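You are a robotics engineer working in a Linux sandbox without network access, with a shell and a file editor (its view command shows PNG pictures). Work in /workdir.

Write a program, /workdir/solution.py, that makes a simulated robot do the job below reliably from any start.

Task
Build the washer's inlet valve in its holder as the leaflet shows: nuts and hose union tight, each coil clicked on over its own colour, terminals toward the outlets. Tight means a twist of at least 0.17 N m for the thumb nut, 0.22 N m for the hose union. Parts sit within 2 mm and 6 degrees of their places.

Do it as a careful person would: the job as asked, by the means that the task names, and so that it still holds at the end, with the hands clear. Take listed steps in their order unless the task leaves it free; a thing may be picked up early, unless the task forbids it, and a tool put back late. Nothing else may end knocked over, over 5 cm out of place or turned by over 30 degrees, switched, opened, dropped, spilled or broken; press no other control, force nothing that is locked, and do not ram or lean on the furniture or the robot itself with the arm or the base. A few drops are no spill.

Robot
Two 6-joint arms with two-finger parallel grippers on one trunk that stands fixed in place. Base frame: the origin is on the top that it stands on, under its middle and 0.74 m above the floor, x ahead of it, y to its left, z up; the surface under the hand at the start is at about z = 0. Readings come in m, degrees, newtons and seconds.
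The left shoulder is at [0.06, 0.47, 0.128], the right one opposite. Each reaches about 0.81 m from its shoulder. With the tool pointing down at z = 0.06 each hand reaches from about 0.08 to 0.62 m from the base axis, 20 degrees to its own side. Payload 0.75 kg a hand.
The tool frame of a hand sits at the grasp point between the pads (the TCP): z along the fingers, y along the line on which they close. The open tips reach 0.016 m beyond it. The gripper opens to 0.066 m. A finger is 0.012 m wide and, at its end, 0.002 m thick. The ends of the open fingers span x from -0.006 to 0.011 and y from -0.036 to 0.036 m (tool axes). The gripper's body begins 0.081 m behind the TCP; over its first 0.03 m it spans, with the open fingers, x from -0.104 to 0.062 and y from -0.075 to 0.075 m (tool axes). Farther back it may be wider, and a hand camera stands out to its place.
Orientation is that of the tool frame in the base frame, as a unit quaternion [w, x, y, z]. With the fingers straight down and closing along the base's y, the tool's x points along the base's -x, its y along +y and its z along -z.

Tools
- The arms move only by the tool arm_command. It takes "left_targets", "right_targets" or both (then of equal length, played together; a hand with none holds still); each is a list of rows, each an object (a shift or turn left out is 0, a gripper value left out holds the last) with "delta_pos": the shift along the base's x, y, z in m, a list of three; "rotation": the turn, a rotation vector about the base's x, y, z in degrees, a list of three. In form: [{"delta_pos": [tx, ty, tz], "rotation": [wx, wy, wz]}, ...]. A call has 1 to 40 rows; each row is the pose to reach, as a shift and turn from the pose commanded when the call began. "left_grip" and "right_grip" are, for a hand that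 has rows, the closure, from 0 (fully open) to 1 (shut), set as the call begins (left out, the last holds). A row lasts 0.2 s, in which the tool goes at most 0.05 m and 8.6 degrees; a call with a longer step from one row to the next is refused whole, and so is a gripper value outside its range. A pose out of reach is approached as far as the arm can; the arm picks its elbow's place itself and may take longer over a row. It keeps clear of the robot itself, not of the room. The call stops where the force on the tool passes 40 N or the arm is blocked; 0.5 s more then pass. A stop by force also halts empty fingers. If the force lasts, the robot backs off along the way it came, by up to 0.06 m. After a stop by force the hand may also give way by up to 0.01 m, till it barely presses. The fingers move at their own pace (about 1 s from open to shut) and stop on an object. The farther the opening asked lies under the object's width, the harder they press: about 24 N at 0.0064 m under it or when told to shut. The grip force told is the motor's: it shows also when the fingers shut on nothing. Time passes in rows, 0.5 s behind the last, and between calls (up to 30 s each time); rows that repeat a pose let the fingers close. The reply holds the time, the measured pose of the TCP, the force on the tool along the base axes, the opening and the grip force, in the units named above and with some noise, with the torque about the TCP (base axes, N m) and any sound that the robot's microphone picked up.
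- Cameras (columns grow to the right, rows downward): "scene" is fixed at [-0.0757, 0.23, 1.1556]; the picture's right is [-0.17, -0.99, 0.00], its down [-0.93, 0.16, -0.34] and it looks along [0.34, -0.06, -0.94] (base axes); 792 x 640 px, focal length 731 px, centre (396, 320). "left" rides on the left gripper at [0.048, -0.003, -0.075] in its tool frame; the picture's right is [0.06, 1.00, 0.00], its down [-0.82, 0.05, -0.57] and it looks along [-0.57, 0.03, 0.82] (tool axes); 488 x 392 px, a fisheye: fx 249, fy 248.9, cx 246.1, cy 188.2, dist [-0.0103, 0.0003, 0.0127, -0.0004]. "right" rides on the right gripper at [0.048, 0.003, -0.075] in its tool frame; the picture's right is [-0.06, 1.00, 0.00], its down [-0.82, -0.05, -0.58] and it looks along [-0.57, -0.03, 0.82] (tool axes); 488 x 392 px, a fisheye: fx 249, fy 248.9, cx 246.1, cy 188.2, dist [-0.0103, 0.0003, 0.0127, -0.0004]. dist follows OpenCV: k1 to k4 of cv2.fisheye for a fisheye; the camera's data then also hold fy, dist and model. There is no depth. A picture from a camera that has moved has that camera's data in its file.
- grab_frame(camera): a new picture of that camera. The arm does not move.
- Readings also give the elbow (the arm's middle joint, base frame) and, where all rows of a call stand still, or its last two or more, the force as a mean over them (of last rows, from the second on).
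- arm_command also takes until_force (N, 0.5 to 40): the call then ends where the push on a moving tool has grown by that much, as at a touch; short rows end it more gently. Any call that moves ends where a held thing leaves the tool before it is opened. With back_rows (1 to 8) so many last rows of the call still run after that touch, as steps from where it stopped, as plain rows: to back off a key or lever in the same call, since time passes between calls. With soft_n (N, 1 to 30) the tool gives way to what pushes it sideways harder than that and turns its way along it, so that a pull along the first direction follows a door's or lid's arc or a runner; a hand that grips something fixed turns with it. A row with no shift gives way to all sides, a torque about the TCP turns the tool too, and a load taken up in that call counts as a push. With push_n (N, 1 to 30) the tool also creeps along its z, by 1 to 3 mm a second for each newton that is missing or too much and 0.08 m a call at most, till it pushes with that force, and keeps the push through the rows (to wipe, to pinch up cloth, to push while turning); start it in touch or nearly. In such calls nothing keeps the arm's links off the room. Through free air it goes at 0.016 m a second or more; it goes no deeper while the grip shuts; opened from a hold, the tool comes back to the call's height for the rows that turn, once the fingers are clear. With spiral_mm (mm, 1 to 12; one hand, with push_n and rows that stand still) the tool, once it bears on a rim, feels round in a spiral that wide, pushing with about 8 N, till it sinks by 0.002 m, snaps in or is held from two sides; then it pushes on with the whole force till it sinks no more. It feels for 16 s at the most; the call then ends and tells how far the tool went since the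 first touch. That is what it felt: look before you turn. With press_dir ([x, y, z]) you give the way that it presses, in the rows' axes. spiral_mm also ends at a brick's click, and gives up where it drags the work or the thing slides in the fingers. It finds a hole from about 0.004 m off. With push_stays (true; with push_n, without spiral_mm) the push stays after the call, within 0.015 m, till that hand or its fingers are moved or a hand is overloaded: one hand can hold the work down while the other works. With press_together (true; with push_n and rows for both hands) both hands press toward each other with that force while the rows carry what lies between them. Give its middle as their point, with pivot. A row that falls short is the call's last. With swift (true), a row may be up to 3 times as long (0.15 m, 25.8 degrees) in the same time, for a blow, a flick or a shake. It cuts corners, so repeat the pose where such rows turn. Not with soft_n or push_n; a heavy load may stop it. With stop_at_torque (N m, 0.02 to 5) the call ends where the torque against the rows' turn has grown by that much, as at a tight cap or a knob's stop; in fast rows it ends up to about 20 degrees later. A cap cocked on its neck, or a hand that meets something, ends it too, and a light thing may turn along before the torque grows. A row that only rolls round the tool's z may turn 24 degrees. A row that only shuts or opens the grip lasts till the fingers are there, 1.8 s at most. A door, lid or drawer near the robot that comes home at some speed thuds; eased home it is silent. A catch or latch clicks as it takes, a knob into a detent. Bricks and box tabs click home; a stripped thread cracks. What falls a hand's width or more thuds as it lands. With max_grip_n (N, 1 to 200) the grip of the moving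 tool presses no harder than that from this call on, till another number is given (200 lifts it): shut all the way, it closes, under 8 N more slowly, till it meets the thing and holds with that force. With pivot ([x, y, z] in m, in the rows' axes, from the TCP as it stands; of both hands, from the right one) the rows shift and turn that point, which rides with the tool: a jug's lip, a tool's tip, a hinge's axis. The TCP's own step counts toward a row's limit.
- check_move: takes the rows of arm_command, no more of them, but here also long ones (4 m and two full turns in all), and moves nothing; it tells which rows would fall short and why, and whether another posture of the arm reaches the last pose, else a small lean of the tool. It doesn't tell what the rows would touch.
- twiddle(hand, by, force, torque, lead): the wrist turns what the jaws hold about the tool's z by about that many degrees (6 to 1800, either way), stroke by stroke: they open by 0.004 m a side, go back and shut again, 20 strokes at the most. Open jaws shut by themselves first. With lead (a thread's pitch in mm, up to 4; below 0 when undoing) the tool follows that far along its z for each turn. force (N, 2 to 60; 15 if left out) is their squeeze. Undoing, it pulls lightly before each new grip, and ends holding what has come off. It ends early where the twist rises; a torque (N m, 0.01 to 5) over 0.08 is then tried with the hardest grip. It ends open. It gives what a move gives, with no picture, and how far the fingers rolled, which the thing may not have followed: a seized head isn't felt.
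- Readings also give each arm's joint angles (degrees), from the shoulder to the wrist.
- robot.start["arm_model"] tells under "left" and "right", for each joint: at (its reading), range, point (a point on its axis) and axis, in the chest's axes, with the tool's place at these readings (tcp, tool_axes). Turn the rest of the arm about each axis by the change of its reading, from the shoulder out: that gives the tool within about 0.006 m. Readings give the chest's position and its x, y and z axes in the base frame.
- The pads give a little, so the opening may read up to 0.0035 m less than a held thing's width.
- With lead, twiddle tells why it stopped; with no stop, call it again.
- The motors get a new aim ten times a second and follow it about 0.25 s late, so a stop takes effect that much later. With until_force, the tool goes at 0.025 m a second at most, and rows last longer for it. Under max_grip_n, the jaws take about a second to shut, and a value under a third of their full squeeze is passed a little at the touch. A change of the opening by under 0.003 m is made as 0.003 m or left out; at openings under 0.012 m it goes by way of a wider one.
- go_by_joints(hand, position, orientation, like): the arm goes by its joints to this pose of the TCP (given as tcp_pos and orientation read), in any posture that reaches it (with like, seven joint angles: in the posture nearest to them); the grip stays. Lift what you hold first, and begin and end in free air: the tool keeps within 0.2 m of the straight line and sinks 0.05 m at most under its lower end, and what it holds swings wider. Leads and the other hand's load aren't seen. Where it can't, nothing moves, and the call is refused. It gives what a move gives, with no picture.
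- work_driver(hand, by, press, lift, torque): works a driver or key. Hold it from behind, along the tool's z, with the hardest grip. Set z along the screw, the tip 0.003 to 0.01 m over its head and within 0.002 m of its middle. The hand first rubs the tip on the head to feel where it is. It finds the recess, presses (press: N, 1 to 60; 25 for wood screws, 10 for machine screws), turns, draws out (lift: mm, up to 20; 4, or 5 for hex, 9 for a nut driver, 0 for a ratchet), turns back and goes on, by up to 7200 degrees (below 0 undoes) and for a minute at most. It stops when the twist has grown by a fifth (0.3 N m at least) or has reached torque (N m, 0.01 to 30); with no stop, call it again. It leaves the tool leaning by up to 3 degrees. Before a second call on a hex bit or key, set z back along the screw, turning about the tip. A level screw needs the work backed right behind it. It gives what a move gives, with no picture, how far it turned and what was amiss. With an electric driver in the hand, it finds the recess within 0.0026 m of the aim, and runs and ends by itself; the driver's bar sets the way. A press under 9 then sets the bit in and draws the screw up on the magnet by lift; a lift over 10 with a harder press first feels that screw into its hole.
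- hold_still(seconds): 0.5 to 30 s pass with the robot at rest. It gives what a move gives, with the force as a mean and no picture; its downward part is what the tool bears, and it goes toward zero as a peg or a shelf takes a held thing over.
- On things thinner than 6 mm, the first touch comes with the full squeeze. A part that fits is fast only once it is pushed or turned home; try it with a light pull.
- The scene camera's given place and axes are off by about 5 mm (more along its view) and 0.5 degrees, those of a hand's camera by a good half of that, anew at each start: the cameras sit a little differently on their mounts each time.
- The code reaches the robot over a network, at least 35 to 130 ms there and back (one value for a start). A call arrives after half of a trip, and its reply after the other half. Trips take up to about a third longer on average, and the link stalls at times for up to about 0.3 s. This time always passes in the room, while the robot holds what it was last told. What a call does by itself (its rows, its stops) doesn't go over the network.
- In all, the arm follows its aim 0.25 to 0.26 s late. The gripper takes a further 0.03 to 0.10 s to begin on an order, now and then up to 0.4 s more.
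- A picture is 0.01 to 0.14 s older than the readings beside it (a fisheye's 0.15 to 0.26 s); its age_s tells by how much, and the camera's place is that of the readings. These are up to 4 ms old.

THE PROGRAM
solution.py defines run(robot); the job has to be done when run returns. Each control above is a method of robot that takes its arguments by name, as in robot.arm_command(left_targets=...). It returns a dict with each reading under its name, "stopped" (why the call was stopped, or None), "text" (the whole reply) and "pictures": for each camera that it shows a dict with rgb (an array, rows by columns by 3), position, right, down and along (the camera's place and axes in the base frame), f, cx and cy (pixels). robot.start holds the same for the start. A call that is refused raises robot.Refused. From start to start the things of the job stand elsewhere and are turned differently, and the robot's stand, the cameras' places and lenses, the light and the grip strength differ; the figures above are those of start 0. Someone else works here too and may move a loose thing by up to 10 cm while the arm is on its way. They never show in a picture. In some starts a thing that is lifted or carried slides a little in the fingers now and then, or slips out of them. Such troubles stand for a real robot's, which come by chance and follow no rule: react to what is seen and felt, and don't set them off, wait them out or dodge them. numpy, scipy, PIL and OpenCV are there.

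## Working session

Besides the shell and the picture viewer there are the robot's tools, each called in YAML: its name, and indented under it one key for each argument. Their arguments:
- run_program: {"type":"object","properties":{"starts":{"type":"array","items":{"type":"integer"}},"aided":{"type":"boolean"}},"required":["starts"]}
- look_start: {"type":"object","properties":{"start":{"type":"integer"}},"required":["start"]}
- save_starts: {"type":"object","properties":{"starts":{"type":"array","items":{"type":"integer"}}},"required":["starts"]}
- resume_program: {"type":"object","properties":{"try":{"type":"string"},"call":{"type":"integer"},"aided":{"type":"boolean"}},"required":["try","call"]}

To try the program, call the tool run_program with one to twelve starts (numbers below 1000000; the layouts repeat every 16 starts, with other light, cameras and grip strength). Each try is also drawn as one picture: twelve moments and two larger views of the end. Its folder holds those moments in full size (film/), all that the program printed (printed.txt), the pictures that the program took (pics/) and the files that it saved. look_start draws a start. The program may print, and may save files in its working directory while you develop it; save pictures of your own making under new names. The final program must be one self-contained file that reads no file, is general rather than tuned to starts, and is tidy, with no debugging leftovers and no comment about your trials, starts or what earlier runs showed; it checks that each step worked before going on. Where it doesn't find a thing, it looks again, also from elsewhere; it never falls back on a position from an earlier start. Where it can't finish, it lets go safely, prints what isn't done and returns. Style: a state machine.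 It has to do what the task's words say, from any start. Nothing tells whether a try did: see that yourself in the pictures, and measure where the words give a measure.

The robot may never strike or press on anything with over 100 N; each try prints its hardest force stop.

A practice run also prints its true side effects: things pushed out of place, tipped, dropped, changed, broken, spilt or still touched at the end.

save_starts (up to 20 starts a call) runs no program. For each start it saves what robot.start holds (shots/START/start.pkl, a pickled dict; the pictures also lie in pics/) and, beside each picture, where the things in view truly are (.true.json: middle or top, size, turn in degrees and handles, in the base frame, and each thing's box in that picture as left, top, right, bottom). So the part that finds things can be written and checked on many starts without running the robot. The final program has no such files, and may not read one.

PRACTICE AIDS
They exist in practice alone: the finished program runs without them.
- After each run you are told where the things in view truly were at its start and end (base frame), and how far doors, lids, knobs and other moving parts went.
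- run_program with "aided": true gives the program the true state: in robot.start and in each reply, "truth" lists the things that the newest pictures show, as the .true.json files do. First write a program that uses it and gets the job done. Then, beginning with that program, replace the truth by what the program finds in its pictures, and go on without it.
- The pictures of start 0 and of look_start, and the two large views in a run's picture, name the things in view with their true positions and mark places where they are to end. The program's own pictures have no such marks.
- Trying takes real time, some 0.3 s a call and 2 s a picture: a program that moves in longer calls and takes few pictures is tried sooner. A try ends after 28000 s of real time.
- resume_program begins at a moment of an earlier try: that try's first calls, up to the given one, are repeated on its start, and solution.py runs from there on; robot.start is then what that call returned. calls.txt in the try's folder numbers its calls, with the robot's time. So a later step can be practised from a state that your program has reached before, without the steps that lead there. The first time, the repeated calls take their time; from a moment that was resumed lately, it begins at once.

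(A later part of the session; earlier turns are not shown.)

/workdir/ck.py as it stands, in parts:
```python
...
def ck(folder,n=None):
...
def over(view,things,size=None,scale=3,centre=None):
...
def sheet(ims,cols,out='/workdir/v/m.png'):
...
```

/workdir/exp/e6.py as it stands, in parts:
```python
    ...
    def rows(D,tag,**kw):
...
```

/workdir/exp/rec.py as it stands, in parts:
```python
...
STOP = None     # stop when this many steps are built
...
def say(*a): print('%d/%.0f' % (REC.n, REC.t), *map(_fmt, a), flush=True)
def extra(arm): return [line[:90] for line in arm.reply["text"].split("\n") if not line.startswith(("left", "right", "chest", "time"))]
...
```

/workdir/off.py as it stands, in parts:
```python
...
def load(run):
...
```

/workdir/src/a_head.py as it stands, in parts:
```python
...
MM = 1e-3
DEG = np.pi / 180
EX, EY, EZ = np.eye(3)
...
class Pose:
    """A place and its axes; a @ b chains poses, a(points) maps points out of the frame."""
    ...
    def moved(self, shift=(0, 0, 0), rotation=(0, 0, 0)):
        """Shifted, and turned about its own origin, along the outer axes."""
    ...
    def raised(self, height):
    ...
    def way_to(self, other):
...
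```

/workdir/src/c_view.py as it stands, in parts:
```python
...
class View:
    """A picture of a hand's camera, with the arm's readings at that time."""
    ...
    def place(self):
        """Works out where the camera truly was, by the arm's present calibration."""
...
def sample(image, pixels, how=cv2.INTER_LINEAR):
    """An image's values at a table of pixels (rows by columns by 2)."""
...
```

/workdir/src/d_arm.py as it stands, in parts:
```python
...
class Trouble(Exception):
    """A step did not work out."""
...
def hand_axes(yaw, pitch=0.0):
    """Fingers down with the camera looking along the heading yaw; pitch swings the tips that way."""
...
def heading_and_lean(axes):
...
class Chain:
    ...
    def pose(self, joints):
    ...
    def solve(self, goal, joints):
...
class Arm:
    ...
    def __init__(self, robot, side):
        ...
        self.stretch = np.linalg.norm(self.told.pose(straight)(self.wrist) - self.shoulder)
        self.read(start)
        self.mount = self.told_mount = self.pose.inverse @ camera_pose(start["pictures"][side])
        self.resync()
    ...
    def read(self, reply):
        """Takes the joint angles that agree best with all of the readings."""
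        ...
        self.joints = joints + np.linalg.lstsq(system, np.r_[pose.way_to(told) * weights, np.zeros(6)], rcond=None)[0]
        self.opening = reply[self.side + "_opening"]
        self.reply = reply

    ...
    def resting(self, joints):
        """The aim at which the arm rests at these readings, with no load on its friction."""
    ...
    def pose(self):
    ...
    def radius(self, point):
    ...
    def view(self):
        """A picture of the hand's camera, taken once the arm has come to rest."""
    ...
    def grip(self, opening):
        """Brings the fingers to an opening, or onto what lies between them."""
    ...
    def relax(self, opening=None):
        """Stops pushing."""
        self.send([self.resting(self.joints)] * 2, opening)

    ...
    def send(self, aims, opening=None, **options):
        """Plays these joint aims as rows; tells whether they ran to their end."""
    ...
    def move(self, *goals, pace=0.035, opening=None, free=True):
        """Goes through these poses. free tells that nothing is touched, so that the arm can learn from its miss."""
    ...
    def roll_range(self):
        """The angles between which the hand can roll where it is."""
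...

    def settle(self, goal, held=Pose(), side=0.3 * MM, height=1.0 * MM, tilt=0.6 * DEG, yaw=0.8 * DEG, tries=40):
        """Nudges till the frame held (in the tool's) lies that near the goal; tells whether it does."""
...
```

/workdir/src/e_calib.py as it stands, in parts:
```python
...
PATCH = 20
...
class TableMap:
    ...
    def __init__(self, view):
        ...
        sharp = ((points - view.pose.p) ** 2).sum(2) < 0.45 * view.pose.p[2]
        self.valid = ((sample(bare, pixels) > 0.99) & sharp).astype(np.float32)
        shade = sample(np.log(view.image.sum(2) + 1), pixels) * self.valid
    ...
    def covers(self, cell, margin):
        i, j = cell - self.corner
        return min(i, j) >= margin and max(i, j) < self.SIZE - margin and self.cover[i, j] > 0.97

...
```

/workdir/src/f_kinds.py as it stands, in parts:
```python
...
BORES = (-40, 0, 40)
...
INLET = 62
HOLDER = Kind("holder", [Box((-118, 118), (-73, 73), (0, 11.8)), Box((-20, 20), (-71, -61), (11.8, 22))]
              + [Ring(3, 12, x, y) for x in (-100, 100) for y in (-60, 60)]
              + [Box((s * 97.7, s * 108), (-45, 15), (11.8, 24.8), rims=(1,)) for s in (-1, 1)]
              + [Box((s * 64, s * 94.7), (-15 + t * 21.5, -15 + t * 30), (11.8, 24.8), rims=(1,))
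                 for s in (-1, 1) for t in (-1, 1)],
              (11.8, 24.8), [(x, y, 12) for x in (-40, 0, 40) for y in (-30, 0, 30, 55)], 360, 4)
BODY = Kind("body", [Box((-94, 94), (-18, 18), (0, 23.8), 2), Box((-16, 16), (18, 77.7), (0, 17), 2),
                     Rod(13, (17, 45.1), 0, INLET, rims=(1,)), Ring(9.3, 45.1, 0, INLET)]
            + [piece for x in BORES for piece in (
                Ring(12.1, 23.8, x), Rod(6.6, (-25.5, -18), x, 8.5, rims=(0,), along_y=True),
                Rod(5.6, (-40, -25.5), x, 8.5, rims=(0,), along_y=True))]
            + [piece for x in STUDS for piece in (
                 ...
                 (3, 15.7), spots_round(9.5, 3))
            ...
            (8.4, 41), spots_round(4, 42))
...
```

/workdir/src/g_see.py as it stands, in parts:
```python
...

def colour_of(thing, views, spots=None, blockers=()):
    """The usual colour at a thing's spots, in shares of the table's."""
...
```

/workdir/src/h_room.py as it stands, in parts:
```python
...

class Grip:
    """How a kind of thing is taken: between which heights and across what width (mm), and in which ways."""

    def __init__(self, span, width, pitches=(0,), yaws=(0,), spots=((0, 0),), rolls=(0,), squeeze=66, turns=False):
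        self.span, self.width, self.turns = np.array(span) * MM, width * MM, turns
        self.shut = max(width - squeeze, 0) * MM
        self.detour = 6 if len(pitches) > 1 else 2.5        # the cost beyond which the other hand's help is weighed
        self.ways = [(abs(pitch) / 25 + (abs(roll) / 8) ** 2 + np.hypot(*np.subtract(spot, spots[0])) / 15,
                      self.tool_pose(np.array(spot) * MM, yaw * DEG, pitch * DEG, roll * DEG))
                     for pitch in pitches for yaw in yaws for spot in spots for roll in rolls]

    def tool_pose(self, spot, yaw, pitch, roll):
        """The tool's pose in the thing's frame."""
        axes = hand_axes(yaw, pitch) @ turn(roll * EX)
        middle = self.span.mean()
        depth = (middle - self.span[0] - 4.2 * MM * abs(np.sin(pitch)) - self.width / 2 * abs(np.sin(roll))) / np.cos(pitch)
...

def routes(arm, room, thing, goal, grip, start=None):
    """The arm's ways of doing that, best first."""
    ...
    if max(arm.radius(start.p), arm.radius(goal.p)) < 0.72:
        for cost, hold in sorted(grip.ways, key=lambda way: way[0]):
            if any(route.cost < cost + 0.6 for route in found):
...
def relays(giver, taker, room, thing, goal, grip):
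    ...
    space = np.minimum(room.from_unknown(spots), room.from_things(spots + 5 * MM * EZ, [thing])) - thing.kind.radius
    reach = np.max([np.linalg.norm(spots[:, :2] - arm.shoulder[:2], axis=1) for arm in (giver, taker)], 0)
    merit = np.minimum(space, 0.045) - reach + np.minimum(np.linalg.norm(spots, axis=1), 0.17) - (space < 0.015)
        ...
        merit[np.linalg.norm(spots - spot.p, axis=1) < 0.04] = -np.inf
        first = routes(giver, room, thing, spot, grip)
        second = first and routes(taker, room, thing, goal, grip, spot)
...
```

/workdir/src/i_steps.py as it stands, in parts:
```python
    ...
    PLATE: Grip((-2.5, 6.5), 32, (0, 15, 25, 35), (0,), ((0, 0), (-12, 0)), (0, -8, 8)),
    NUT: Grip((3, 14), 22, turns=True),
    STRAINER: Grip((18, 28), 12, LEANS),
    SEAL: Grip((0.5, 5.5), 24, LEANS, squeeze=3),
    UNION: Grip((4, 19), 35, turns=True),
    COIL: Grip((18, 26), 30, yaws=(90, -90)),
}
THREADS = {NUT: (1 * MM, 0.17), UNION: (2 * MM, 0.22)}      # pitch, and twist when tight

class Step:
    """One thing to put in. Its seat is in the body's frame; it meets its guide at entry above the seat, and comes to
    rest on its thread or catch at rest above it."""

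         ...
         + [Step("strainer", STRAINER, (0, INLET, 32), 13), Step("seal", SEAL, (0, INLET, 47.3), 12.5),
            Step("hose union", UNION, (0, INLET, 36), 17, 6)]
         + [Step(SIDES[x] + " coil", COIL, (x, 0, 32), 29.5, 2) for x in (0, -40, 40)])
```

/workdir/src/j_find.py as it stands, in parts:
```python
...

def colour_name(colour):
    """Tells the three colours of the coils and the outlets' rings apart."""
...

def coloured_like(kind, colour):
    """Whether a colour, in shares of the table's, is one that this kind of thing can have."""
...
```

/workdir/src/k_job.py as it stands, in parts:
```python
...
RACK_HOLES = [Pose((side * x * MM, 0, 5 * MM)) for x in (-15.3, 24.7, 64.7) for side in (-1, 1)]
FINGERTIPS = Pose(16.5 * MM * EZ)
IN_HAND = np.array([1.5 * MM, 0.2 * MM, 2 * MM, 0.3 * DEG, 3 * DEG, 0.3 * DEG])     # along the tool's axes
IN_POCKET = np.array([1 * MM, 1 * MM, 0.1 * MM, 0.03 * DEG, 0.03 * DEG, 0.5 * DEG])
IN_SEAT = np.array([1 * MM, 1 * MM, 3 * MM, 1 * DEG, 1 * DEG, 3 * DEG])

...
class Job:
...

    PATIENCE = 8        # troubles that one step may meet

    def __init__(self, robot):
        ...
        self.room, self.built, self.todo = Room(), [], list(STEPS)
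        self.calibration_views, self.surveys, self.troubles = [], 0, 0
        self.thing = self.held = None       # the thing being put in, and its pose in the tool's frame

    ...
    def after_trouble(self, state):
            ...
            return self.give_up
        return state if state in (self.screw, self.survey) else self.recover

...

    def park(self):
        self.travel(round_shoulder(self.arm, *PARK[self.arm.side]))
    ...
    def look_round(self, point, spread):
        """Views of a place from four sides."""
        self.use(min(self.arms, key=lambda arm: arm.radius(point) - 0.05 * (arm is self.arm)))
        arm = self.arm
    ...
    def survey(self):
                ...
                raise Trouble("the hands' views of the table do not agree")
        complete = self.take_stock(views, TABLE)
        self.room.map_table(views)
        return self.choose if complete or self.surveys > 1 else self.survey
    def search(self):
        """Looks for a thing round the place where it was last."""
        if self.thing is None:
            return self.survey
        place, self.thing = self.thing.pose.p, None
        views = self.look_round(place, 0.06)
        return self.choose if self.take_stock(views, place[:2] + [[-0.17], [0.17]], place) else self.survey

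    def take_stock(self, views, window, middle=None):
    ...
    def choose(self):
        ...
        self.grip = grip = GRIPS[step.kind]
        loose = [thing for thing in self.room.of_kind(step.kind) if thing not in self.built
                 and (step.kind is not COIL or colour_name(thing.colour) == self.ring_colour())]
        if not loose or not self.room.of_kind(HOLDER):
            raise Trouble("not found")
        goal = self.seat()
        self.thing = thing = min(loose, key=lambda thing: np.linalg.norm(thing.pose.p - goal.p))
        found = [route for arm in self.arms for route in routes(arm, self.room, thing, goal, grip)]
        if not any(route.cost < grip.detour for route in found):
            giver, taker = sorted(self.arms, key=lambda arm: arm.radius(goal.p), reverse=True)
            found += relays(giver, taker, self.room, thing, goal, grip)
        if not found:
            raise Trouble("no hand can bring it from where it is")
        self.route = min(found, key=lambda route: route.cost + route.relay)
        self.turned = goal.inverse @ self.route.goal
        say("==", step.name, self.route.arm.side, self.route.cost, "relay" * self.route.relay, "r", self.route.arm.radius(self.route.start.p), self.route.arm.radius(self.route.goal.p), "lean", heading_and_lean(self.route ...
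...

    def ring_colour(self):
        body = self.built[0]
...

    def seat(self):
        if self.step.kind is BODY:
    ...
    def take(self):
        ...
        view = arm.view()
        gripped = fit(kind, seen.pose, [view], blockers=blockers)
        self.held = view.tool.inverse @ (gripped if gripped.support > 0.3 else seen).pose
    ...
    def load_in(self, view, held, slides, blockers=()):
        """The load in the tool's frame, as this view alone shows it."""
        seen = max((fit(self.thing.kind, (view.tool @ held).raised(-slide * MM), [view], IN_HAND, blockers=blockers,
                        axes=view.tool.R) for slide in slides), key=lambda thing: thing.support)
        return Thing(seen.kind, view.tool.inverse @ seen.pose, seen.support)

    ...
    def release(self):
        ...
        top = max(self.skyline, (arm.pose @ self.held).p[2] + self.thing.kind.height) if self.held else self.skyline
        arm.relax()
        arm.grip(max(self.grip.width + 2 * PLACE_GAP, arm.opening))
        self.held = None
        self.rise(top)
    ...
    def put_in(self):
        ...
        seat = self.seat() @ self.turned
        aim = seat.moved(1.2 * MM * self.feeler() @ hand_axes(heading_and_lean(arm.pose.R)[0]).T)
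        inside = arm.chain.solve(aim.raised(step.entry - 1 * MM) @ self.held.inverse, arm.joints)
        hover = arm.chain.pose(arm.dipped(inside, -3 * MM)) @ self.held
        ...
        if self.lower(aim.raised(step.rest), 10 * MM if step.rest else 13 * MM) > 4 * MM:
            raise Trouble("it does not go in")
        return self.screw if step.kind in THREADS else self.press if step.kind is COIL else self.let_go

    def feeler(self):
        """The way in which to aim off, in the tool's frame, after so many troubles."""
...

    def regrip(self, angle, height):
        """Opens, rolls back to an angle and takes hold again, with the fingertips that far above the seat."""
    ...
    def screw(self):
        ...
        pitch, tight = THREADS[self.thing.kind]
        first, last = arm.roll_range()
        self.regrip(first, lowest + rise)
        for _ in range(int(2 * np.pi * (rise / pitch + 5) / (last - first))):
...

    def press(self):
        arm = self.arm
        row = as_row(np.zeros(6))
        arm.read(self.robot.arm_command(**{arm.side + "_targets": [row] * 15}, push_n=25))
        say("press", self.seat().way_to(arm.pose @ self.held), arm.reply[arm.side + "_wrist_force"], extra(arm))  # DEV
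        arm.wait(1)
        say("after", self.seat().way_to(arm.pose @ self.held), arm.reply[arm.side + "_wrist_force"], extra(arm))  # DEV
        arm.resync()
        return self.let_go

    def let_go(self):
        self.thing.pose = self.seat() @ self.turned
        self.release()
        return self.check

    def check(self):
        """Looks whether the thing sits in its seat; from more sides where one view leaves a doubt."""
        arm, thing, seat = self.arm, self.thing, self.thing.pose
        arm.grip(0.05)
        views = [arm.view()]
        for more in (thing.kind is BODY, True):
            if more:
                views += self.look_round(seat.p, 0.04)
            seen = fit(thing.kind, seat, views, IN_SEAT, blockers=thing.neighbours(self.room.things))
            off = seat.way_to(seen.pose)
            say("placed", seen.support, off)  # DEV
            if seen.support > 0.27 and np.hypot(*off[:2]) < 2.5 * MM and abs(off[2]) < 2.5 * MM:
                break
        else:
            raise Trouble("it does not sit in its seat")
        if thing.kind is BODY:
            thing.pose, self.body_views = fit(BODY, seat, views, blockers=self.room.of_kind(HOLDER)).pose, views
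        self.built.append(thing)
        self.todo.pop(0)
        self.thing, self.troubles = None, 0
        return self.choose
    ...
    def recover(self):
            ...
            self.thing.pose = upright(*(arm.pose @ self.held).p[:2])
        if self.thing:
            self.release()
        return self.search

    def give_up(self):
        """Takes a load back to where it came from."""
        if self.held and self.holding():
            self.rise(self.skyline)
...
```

View /workdir/runs/025_start17/film.png

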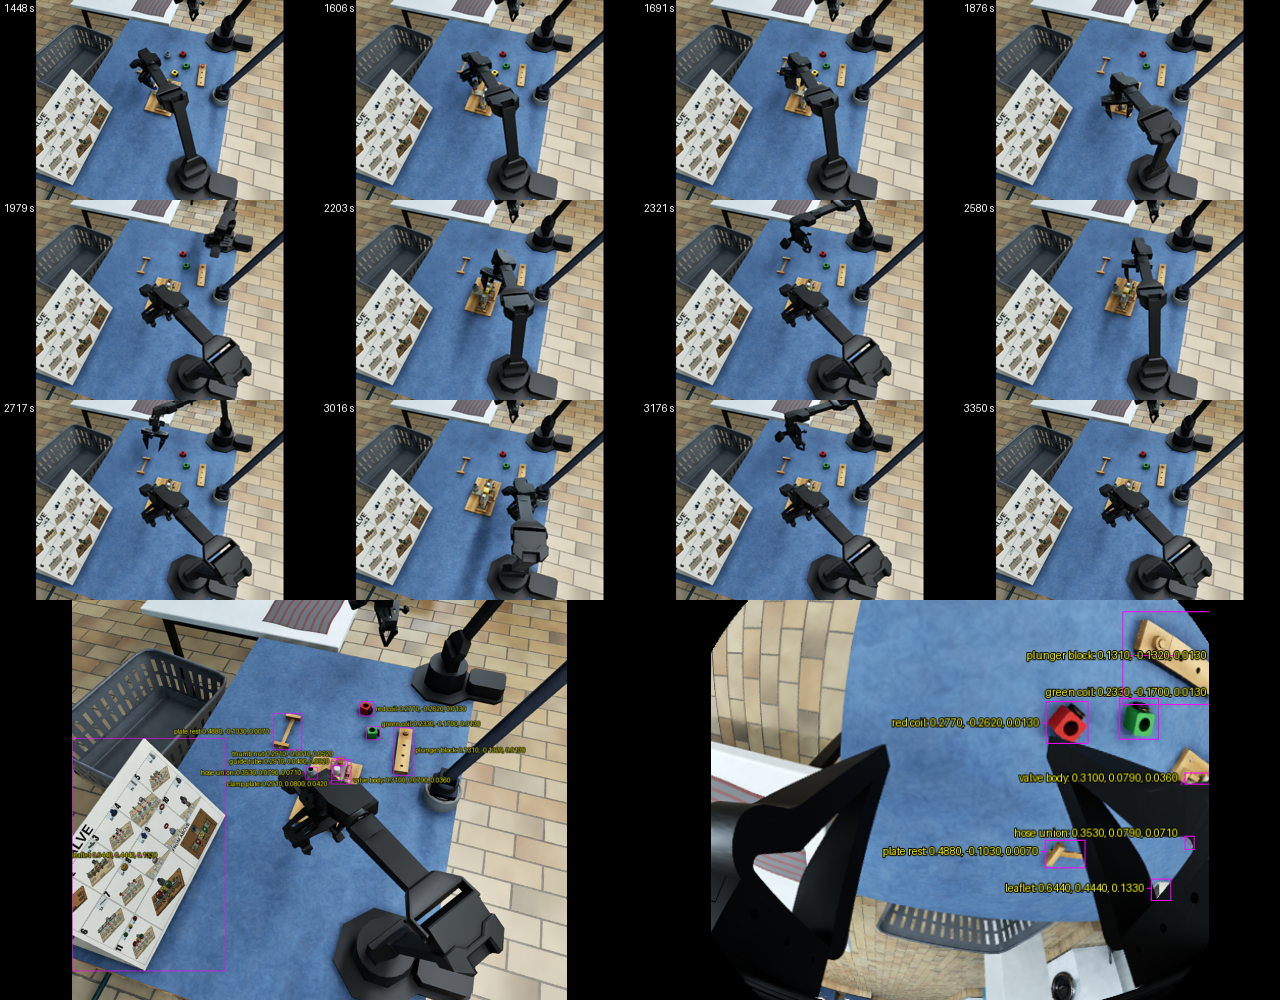

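```bash
cd /workdir
cat > t8.py <<'E'
from ck import *
job,name=ck('025_start17',917); _,log=load('025_start17'); log=[e for e in log if e['n']<=938]
A={a.side:a for a in job.arms}; V={}; j2,_=ck('025_start17',922); seat=j2.seat()@j2.turned
for e in log:
    rep=e['reply']
    if 'left_tcp_pos' in rep:
        for a in A.values(): a.read(rep)
    if e['call']=='grab_frame': c=e['args']['camera']; V[e['n']]=View(rep['pictures'][c],A[c])
    if 922<e['n']<935: w=seat.way_to(A['right'].pose@job.held); print(e['n'],w[:3]*1000,np.degrees(w[3:]),rep['right_wrist_force'],rep['right_grasp_force'])
P=job.thing.pose; bl=job.thing.neighbours(job.room.things); ims=[over(V[908],[job.thing],480,6),over(V[916],[job.thing],480,6)]
for re_ in ((4,3,2,1.5,1.5),(6,4,3,2,1.5,1.5)):
    t=fit(SEAL,P,[V[916]],reaches=re_,blockers=bl); print(t.support,P.way_to(t.pose)*1000); ims.append(over(V[916],[t],480,6))
ims+=[over(V[n],[Thing(SEAL,V[n].tool@job.held)],480,6) for n in (919,922)]+[over(V[938],[Thing(SEAL,seat)],480,6), over(V[922],[Thing(STRAINER,j2.built[-1].pose)],480,6)]
sheet(ims,4)
E
OMP_NUM_THREADS=1 python3 t8.py
```

```text
923 [ 0.03  0.73 15.28] [ 0.38 -0.4   0.55] [-0.6, -2.5, -1.1] 5.5
924 [-0.09  0.08 14.34] [ 0.23 -0.31  0.53] [-2.1, -3.6, -2.6] 5.6
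925 [-0.52 -0.69 12.93] [-0.21 -0.16  0.56] [-0.6, -2.6, 0.8] 5.8
926 [-0.32 -0.66  9.8 ] [-0.39 -0.07  0.55] [-1.3, -0.9, 0.4] 6.0
927 [0.79 1.24 7.07] [ 0.33 -0.21 -0.21] [0.5, 0.5, 3.9] 6.9
928 [1.49 2.02 6.  ] [ 0.75 -0.44 -0.2 ] [4.1, 6.1, 8.6] 6.6
929 [1.49 2.44 4.34] [ 0.96 -0.54 -0.18] [-2.3, -4.4, 3.9] 6.8
930 [1.57 2.52 4.35] [ 0.97 -0.55 -0.18] [-1.4, -3.3, 4.1] 6.8
931 [1.99 2.72 2.17] [ 1.06 -0.69  0.12] [1.9, 4.1, 8.2] 6.4
932 [2.14 3.08 1.74] [ 1.33 -0.69 -0.18] [2.1, 3.4, 7.7] 6.6
933 [2.32 3.36 1.44] [ 1.37 -0.67 -0.22] [0.6, 0.4, 2.4] 6.3
934 [2.1  2.91 0.83] [ 1.28 -0.63 -0.22] [2.9, 4.7, 1.7] 0.0
0.11329006620214899 [ 0.4  -0.93 -0.01 -0.   -0.03  0.  ]
0.13980615479014474 [ 0.93 -0.6  -0.01 -0.01 -0.06  0.  ]
```

View /workdir/v/m.png

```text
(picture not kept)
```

```bash
cd /workdir
cat > t8.py <<'E'
from ck import *
job,name=ck('025_start17',1110); _,log=load('025_start17'); a=job.arm; seat=job.seat()@job.turned
for e in log:
    if 1109<=e['n']<=1121 and 'left_tcp_pos' in e['reply']:
        a.read(e['reply']); w=seat.way_to(a.pose@job.held); rows=e['args'].get('left_targets',[{}])
        print(e['n'],e['call'],len(rows),np.array(rows[-1].get('delta_pos',0))*1000,w[:3]*1000,np.degrees(w[3:]),a.opening,e['reply']['left_wrist_force'],extra(a))
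print([e['reply']['text'] for e in log if e['n']==1111][0]); print([list(e['reply']) for e in log if e['n']==1111])
print(set(l for e in log for l in e['reply']['text'].split('\n') if 'heard' in l))
E
OMP_NUM_THREADS=1 python3 t8.py
```

```text
1109 arm_command 6 [ 0.08 -0.12 -7.25] [ 0.23 -0.32  1.53] [ 0.   -0.03  0.24] 0.0293 [0.9, -2.8, 6.1] []
1110 arm_command 5 [ 0.01 -0.02  0.  ] [ 0.39 -0.46  1.56] [-0.32 -0.12  0.13] 0.0293 [-0.9, -0.4, 5.4] []
1111 arm_command 15 [0. 0. 0.] [ 0.7  -0.64  0.11] [-1.22 -0.61  0.01] 0.0293 [-4.8, 8.0, 27.1] ['heard: snap']
1112 hold_still 1 0 [ 0.82 -0.68  0.1 ] [-1.29 -0.64 -0.09] 0.0293 [-4.2, 8.6, 25.9] []
1113 arm_command 2 [0. 0. 0.] [ 0.94 -0.69  0.11] [-1.29 -0.67 -0.09] 0.0293 [-3.4, 8.2, 26.9] []
1114 arm_command 2 [0. 0. 0.] [  0.48  -0.91 -14.47] [-0.36 -0.14  0.32] 0.0352 [0.1, 0.1, 2.6] []
1115 arm_command 11 [-0.31 -0.33 38.07] [-1.32  2.22 14.32] [1.37 0.91 0.43] 0.0352 [-0.9, 2.8, -2.3] []
1116 arm_command 2 [0. 0. 0.] [-1.31  2.1  14.64] [1.34 0.89 0.43] 0.0502 [-0.3, 2.1, -2.4] []
1117 hold_still 1 0 [-1.3   1.99 14.84] [1.32 0.88 0.42] 0.0502 [-1.6, 3.1, -2.5] []
1119 arm_command 19 [ 1.92 25.32 34.24] [-4.86 35.93 52.48] [  8.09  18.94 -43.45] 0.066 [0.2, -0.6, -0.8] []
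1120 hold_still 1 0 [-4.86 35.93 52.48] [  8.09  18.94 -43.45] 0.066 [0.9, -1.5, 0.4] []
time_s: 1790.2
left_tcp_pos: [0.2971, 0.0879, 0.0787]
left_orientation: [-0.005, 0.025, 1.0, 0.009]
left_wrist_force: [-4.8, 8.0, 27.1]
left_mean force: [-3.59, 6.43, 23.78]
left_torque: [0.55, 0.3, -0.07]
left_opening: 0.0293
left_grasp_force: 23.8
left_joint angles: [58.2, 22.9, 0.0, 87.0, 0.0, 71.2, 55.3]
left_elbow: [0.15, 0.3239, 0.381]
right_tcp_pos: [0.2717, -0.39, 0.2022]
right_orientation: [-0.032, -0.158, 0.987, 0.015]
right_wrist_force: [0.7, 0.3, -0.5]
right_mean force: [-0.21, 0.08, 0.0]
right_torque: [0.02, -0.01, 0.02]
right_opening: 0.0352
right_grasp_force: 0.1
right_joint angles: [18.7, -22.7, 0.0, 117.7, 2.3, 88.4, 0.4]
right_elbow: [0.0019, -0.4898, 0.4279]
left joints allow a turn about the tool's z of: [230.0, -120.0]
chest position: [0.0002, -0.0001, 0.128]
chest axes: [[1.0, 0.0, 0.0003], [0.0, 1.0, 0.0001], [-0.0003, -0.0001, 1.0]]
heard: snap
[['stopped', 'text', 'time_s', 'left_tcp_pos', 'left_orientation', 'left_wrist_force', 'left_mean force', 'left_torque', 'left_opening', 'left_grasp_force', 'left_joint angles', 'left_elbow', 'right_tcp_pos', 'right_orientation', 'right_wrist_force', 'right_mean force', 'right_torque', 'right_opening', 'right_grasp_force', 'right_joint angles', 'right_elbow', "left joints allow a turn about the tool's z of", 'chest position', 'chest axes', 'heard', 'pictures']]
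{'heard: snap'}
```

```bash
cd /workdir
python3 - <<'E'
def edit(f,*pairs):
    s=open(f).read()
    for a,b in pairs:
        if isinstance(a,tuple):
            i=s.index(a[0]); j=s.index(a[1],i); s=s[:i]+b+s[j:]
        else:
            assert a in s,(f,a); s=s.replace(a,b)
    open(f,'w').write(s)
open('/workdir/ed.py','w').write('''def edit(f,*pairs):
    s=open(f).read()
    for a,b in pairs:
        if isinstance(a,tuple):
            i=s.index(a[0]); j=s.index(a[1],i); s=s[:i]+b+s[j:]
        else:
            assert a in s,(f,a); s=s.replace(a,b)
    open(f,'w').write(s)
''')
edit('src/d_arm.py',
 ('''        self.opening = reply[self.side + "_opening"]
''','''        self.opening, self.force = reply[self.side + "_opening"], np.array(reply[self.side + "_wrist_force"])
        self.clicked |= bool(re.search("heard:.*(snap|click)", reply["text"]))
'''),
 ('''        self.read(start)
''','''        self.clicked = False
        self.read(start)
'''),
 ('''    def settle(''','''    def push(self, pose, force):
        """Presses the tool down on a pose, harder and harder, till something clicks or it bears that force."""
        for lead in np.arange(pose.p[2] - self.pose.p[2] + 4 * MM, 2 * MM * force, 3 * MM):
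            aim = self.resting(self.chain.solve(pose.raised(-lead), self.joints))
            if not self.send([aim] * 2) or self.clicked or self.force[2] > force:
                break
        self.relax()

    def settle('''),
 ('''        self.send([self.resting(self.joints)] * 2, opening)''','''        self.send(list(np.linspace(self.aim, self.resting(self.joints), 4)[1:]))
        if opening:
            self.grip(opening)'''),
 ('''"""Stops pushing."""''','''"""Stops pushing, and only then opens."""'''))
edit('src/e_calib.py',
 ('''        self.valid = ((sample(bare, pixels) > 0.99) & sharp).astype(np.float32)''','''        valid = ((sample(bare, pixels) > 0.99) & sharp).astype(np.float32)'''),
 ('self.valid','valid'),
 ('self.cover = cv2.blur(valid, (2 * PATCH + 1,) * 2)','self.cover = cv2.blur(valid, (2 * PATCH + 1,) * 2) > 0.97'),
 ('self.cover[i, j] > 0.97','self.cover[i, j]'))
edit('src/g_see.py',
 ('''def colour_of(''','''def best_fit(kind, poses, views, spread=FLAT, **options):
    """The best of the fits that begin at each of these poses."""
    return max((fit(kind, pose, views, spread, **options) for pose in poses), key=lambda thing: thing.support)


def colour_of('''))
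edit('src/j_find.py',
 (('def colour_name','def coloured_like'),'''def hue(colour):
    return np.angle(np.log(colour) @ np.exp(2j * np.pi * np.arange(3) / 3))


def coil_colour(coil):
    return "red" if hue(coil.colour) < 27 * DEG else "yellow" if hue(coil.colour) < 58 * DEG else "green"


def ring_colours(body, views):
    """The colours of the three outlets' rings, in the order of the bores."""
    hues = [hue(colour_of(body, views, np.array([(x + across, -22, 15.2) for across in (-1.5, 0, 1.5)]) * MM))
            for x in BORES]
    return [("red", "yellow", "green")[rank] for rank in np.argsort(np.argsort(hues))]


'''))
edit('src/h_room.py',
 (('class Grip:','    def tool_pose'),'''class Grip:
    """How a kind of thing is taken: between which heights and across what width (mm), and in which ways.
    It is put in only with the hand at one of the pitches; a spare pitch will do to move it about on the table."""

    def __init__(self, span, width, pitches=(0,), spare=(), yaws=(0,), spots=((0, 0),), rolls=(0,), squeeze=66,
                 turns=False):
        self.span, self.width, self.turns = np.array(span) * MM, width * MM, turns
        self.shut = max(width - squeeze, 0) * MM
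        self.detour = 2.5 if spare else 6           # the cost beyond which setting it down halfway is weighed
        self.ways, self.spare_ways = (
            [(abs(pitch) / 25 + (abs(roll) / 8) ** 2 + np.hypot(*np.subtract(spot, spots[0])) / 15,
              self.tool_pose(np.array(spot) * MM, yaw * DEG, pitch * DEG, roll * DEG))
             for pitch in chosen for yaw in yaws for spot in spots for roll in rolls] for chosen in (pitches, spare))

'''),
 ('''def routes(arm, room, thing, goal, grip, start=None):''','''def routes(arm, room, thing, goal, grip, start=None, spare=False):'''),
 ('sorted(grip.ways, key','sorted(grip.ways + grip.spare_ways * spare, key'),
 ('''    reach = np.max([np.linalg.norm(spots[:, :2] - arm.shoulder[:2], axis=1) for arm in (giver, taker)], 0)''',
  '''    reach = np.max([abs(np.linalg.norm(spots[:, :2] - arm.shoulder[:2], axis=1) - 0.35) for arm in (giver, taker)], 0)'''),
 ('first = routes(giver, room, thing, spot, grip)','first = routes(giver, room, thing, spot, grip, spare=True)'))
edit('src/i_steps.py',
 ('NUT: Grip((3, 14), 22, turns=True)','NUT: Grip((3, 14), 22, spare=LEANS[1:], turns=True)'),
 ('SEAL: Grip((0.5, 5.5), 24, LEANS, squeeze=3)','SEAL: Grip((0.5, 5.5), 24, spare=LEANS[1:], squeeze=2.7)'),
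 ('UNION: Grip((4, 19), 35, turns=True)','UNION: Grip((4, 19), 35, spare=LEANS[1:], turns=True)'),
 ('COIL: Grip((18, 26), 30, yaws=(90, -90))','COIL: Grip((18, 26), 30, spare=LEANS[1:], yaws=(90, -90))'),
 ('UNION: (2 * MM, 0.22)}      # pitch, and twist when tight','''UNION: (1.8 * MM, 0.22)}      # pitch, and twist when tight
STRADDLE = {BODY: (27, 24), DIAPHRAGM: (6, 16), PLUNGER: (0, 30), TUBE: (6, 42), PLATE: (22, 4), STRAINER: (6, 28),
            SEAL: (15, 5), COIL: (21, 26)}      # opening and height (mm) at which the fingertips can press a thing down'''),
 ('(0, INLET, 36), 17, 6)','(0, INLET, 37.7), 8.5, 5.6)'),
 ('29.5, 2) for','29.5) for'),
 ('rest on its thread or catch at rest above it','rest on its thread at rest above it'))
edit('src/k_job.py',
 ('''        self.calibration_views, self.surveys, self.troubles = [], 0, 0
''','''        self.calibration_views, self.surveys = [], 0
        self.troubles = self.misses = 0     # in this step: all troubles, and the times it did not go in
'''),
 ('''    PATIENCE = 8        # troubles that one step may meet''','''    PATIENCE = 9        # troubles that one step may meet'''),
 ('''        if self.thing is None:
            return self.survey
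        place, self.thing = self.thing.pose.p, None
        views = self.look_round(place, 0.06)
        return self.choose if self.take_stock(views, place[:2] + [[-0.17], [0.17]], place) else self.survey
''','''        if self.thing:
            place, self.thing = self.thing.pose.p, None
            if self.take_stock(self.look_round(place, 0.06), place[:2] + [[-0.17], [0.17]], place):
                return self.choose
        self.troubles += 3
        return self.survey
'''),
 ('''        complete = self.take_stock(views, TABLE)
''','''        self.calibration_views = []
        complete = self.take_stock(views, TABLE)
'''),
 (('        loose = [thing for thing in self.room.of_kind(step.kind)','        self.route = min('),'''        loose = [thing for thing in self.room.of_kind(step.kind) if thing not in self.built
                 and (step.kind is not COIL or coil_colour(thing) == self.rings[BORES.index(round(step.seat.p[0] / MM))])]
        if not loose or not self.room.of_kind(HOLDER):
            raise Trouble("not found")
        goal = self.seat()
        for thing in sorted(loose, key=lambda thing: np.linalg.norm(thing.pose.p - goal.p)):
            self.thing, found = thing, [route for arm in self.arms for route in routes(arm, self.room, thing, goal, grip)]
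            if not any(route.cost < grip.detour for route in found):
                found += relays(self.nearer_arm(thing.pose.p), self.nearer_arm(goal.p), self.room, thing, goal, grip)
            if found:
                break
        else:
            raise Trouble("no hand can bring it from where it is")
'''),
 (('    def ring_colour','    def seat'),''),
 ('''    def park(self):''','''    def nearer_arm(self, point):
        return min(self.arms, key=lambda arm: arm.radius(point))

    def park(self):'''),
 ('self.use(min(self.arms, key=lambda arm: arm.radius(point) - 0.05 * (arm is self.arm)))','self.use(self.nearer_arm(point))'),
 ('''        gripped = fit(kind, seen.pose, [view], blockers=blockers)''','''        gripped = best_fit(kind, [seen.pose.moved(x * MM * tool.R[:, 0]) for x in (0, -1.5, 1.5)], [view], blockers=blockers)'''),
 ('''        seen = max((fit(self.thing.kind, (view.tool @ held).raised(-slide * MM), [view], IN_HAND, blockers=blockers,
                        axes=view.tool.R) for slide in slides), key=lambda thing: thing.support)
''','''        seen = best_fit(self.thing.kind, [(view.tool @ held).raised(-slide * MM) for slide in slides], [view], IN_HAND,
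                        blockers=blockers, axes=view.tool.R)
'''),
 ('''        arm.relax()
        arm.grip(max(self.grip.width + 2 * PLACE_GAP, arm.opening))
''','''        arm.relax(max(self.grip.width + 2 * PLACE_GAP, arm.opening))
'''),
 ('''        aim = seat.moved(1.2 * MM * self.feeler() @ hand_axes(heading_and_lean(arm.pose.R)[0]).T)
''','''        aim = seat.moved(hand_axes(heading_and_lean(arm.pose.R)[0]) @ FEELERS[self.misses % len(FEELERS)])
        arm.clicked = False
'''),
 ('''            raise Trouble("it does not go in")''','''            self.misses += 1
            raise Trouble("it does not go in")'''),
 (('    def feeler','    def regrip'),''),
 ('''IN_SEAT = np.array([1 * MM, 1 * MM, 3 * MM, 1 * DEG, 1 * DEG, 3 * DEG])''','''IN_SEAT = np.array([1 * MM, 1 * MM, 3 * MM, 4 * DEG, 4 * DEG, 3 * DEG])
FEELERS = 1.2 * MM * np.array([0 * EX, 0 * EX, EX, -EX, EY, -EY, 2 * EX, -2 * EX])      # how to aim off, try by try'''),
 (('    def press(self)','    def let_go'),'''    def press(self):
        """Pushes a coil till it clicks."""
        arm = self.arm
        if not arm.clicked:
            arm.push(arm.pose, 33)
        say("press", arm.clicked, self.seat().way_to(arm.pose @ self.held))  # DEV
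        if arm.clicked:
            return self.let_go
        self.let_go()
        return self.tamp

    def tamp(self):
        """Presses on a thing from above with the fingertips."""
        self.use(self.route.arm)
        arm, thing = self.arm, self.thing
        opening, height = np.array(STRADDLE[thing.kind]) * MM
        tool = Pose(thing.pose.p + height * EZ, (thing.pose @ self.route.hold).R) @ PADS.inverse
        self.travel(tool.raised(self.step.entry + 4 * MM), opening)
        arm.settle(tool.raised(self.step.entry + 2 * MM), side=0.6 * MM)
        if thing.kind is COIL:
            arm.move(tool.raised(6 * MM), pace=0.005)
            arm.settle(tool.raised(6 * MM), side=0.6 * MM)
        arm.clicked = False
        arm.push(tool, 33 if thing.kind is COIL else 8)
        say("tamped", arm.clicked, tool.way_to(arm.pose))  # DEV
        self.rise(self.skyline)
        if thing.kind is COIL and not arm.clicked:
            raise Trouble("it does not click")
        return self.check

'''),
 ('''FINGERTIPS = Pose(16.5 * MM * EZ)
''','''FINGERTIPS = Pose(16.5 * MM * EZ)               # on the wrist's axis
PADS = Pose(np.array([3.7, 0, 16.5]) * MM)      # between the middles of the tips
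'''),
 ('''        return state if state in (self.screw, self.survey) else self.recover''','''        return state if state in (self.screw, self.tamp, self.survey) else self.recover'''),
 (('        arm, thing, seat = self.arm, self.thing, self.thing.pose','        self.built.append(thing)'),'''        thing, seat, kind = self.thing, self.thing.pose, self.thing.kind
        self.arm.grip(0.05)
        views, blockers = [self.arm.view()], thing.neighbours(self.room.things)
        for more in (kind is BODY, True):
            if more:
                views += self.look_round(seat.p, 0.04)
            seen = best_fit(kind, [seat.raised(z * MM) for z in (0, 4, 8, 12)], views, IN_SEAT, blockers=blockers)
            off = seat.way_to(seen.pose)
            say("placed", seen.support, off)  # DEV
            if seen.support > 0.3 and np.abs(off[:5] / np.r_[2 * MM, 2 * MM, 2.5 * MM, 6 * DEG, 6 * DEG]).max() < 1:
                break
        else:
            self.misses += 1
            if self.misses > 3 or seen.support < 0.25:
                raise Trouble("it does not sit in its seat")
            return self.screw if kind in THREADS else self.tamp
        if kind is BODY:
            thing.pose = fit(BODY, seat, views, blockers=blockers).pose
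            self.rings = ring_colours(thing, views)
            say("rings", self.rings)  # DEV
'''),
 ('self.thing, self.troubles = None, 0','self.thing, self.troubles, self.misses = None, 0, 0'),
 ('''        first, last = arm.roll_range()
''','''        if not self.held and arm.pose.p[2] > self.skyline:
            self.come_back()
        first, last = arm.roll_range()
'''),
)
E
grep -n "come_back" -B8 -A3 src/k_job.py
```

```text
334-        if not self.holding():
335-            raise Trouble("the fingers did not get it")
336-
337-    def screw(self):
338-        """Turns a nut or the union down stroke by stroke, till a fresh grip meets the twist that it needs."""
339-        arm, lowest, rise = self.arm, self.grip.span[0], self.step.rest
340-        pitch, tight = THREADS[self.thing.kind]
341-        if not self.held and arm.pose.p[2] > self.skyline:
342:            self.come_back()
343-        first, last = arm.roll_range()
344-        self.regrip(first, lowest + rise)
345-        for _ in range(int(2 * np.pi * (rise / pitch + 5) / (last - first))):
```

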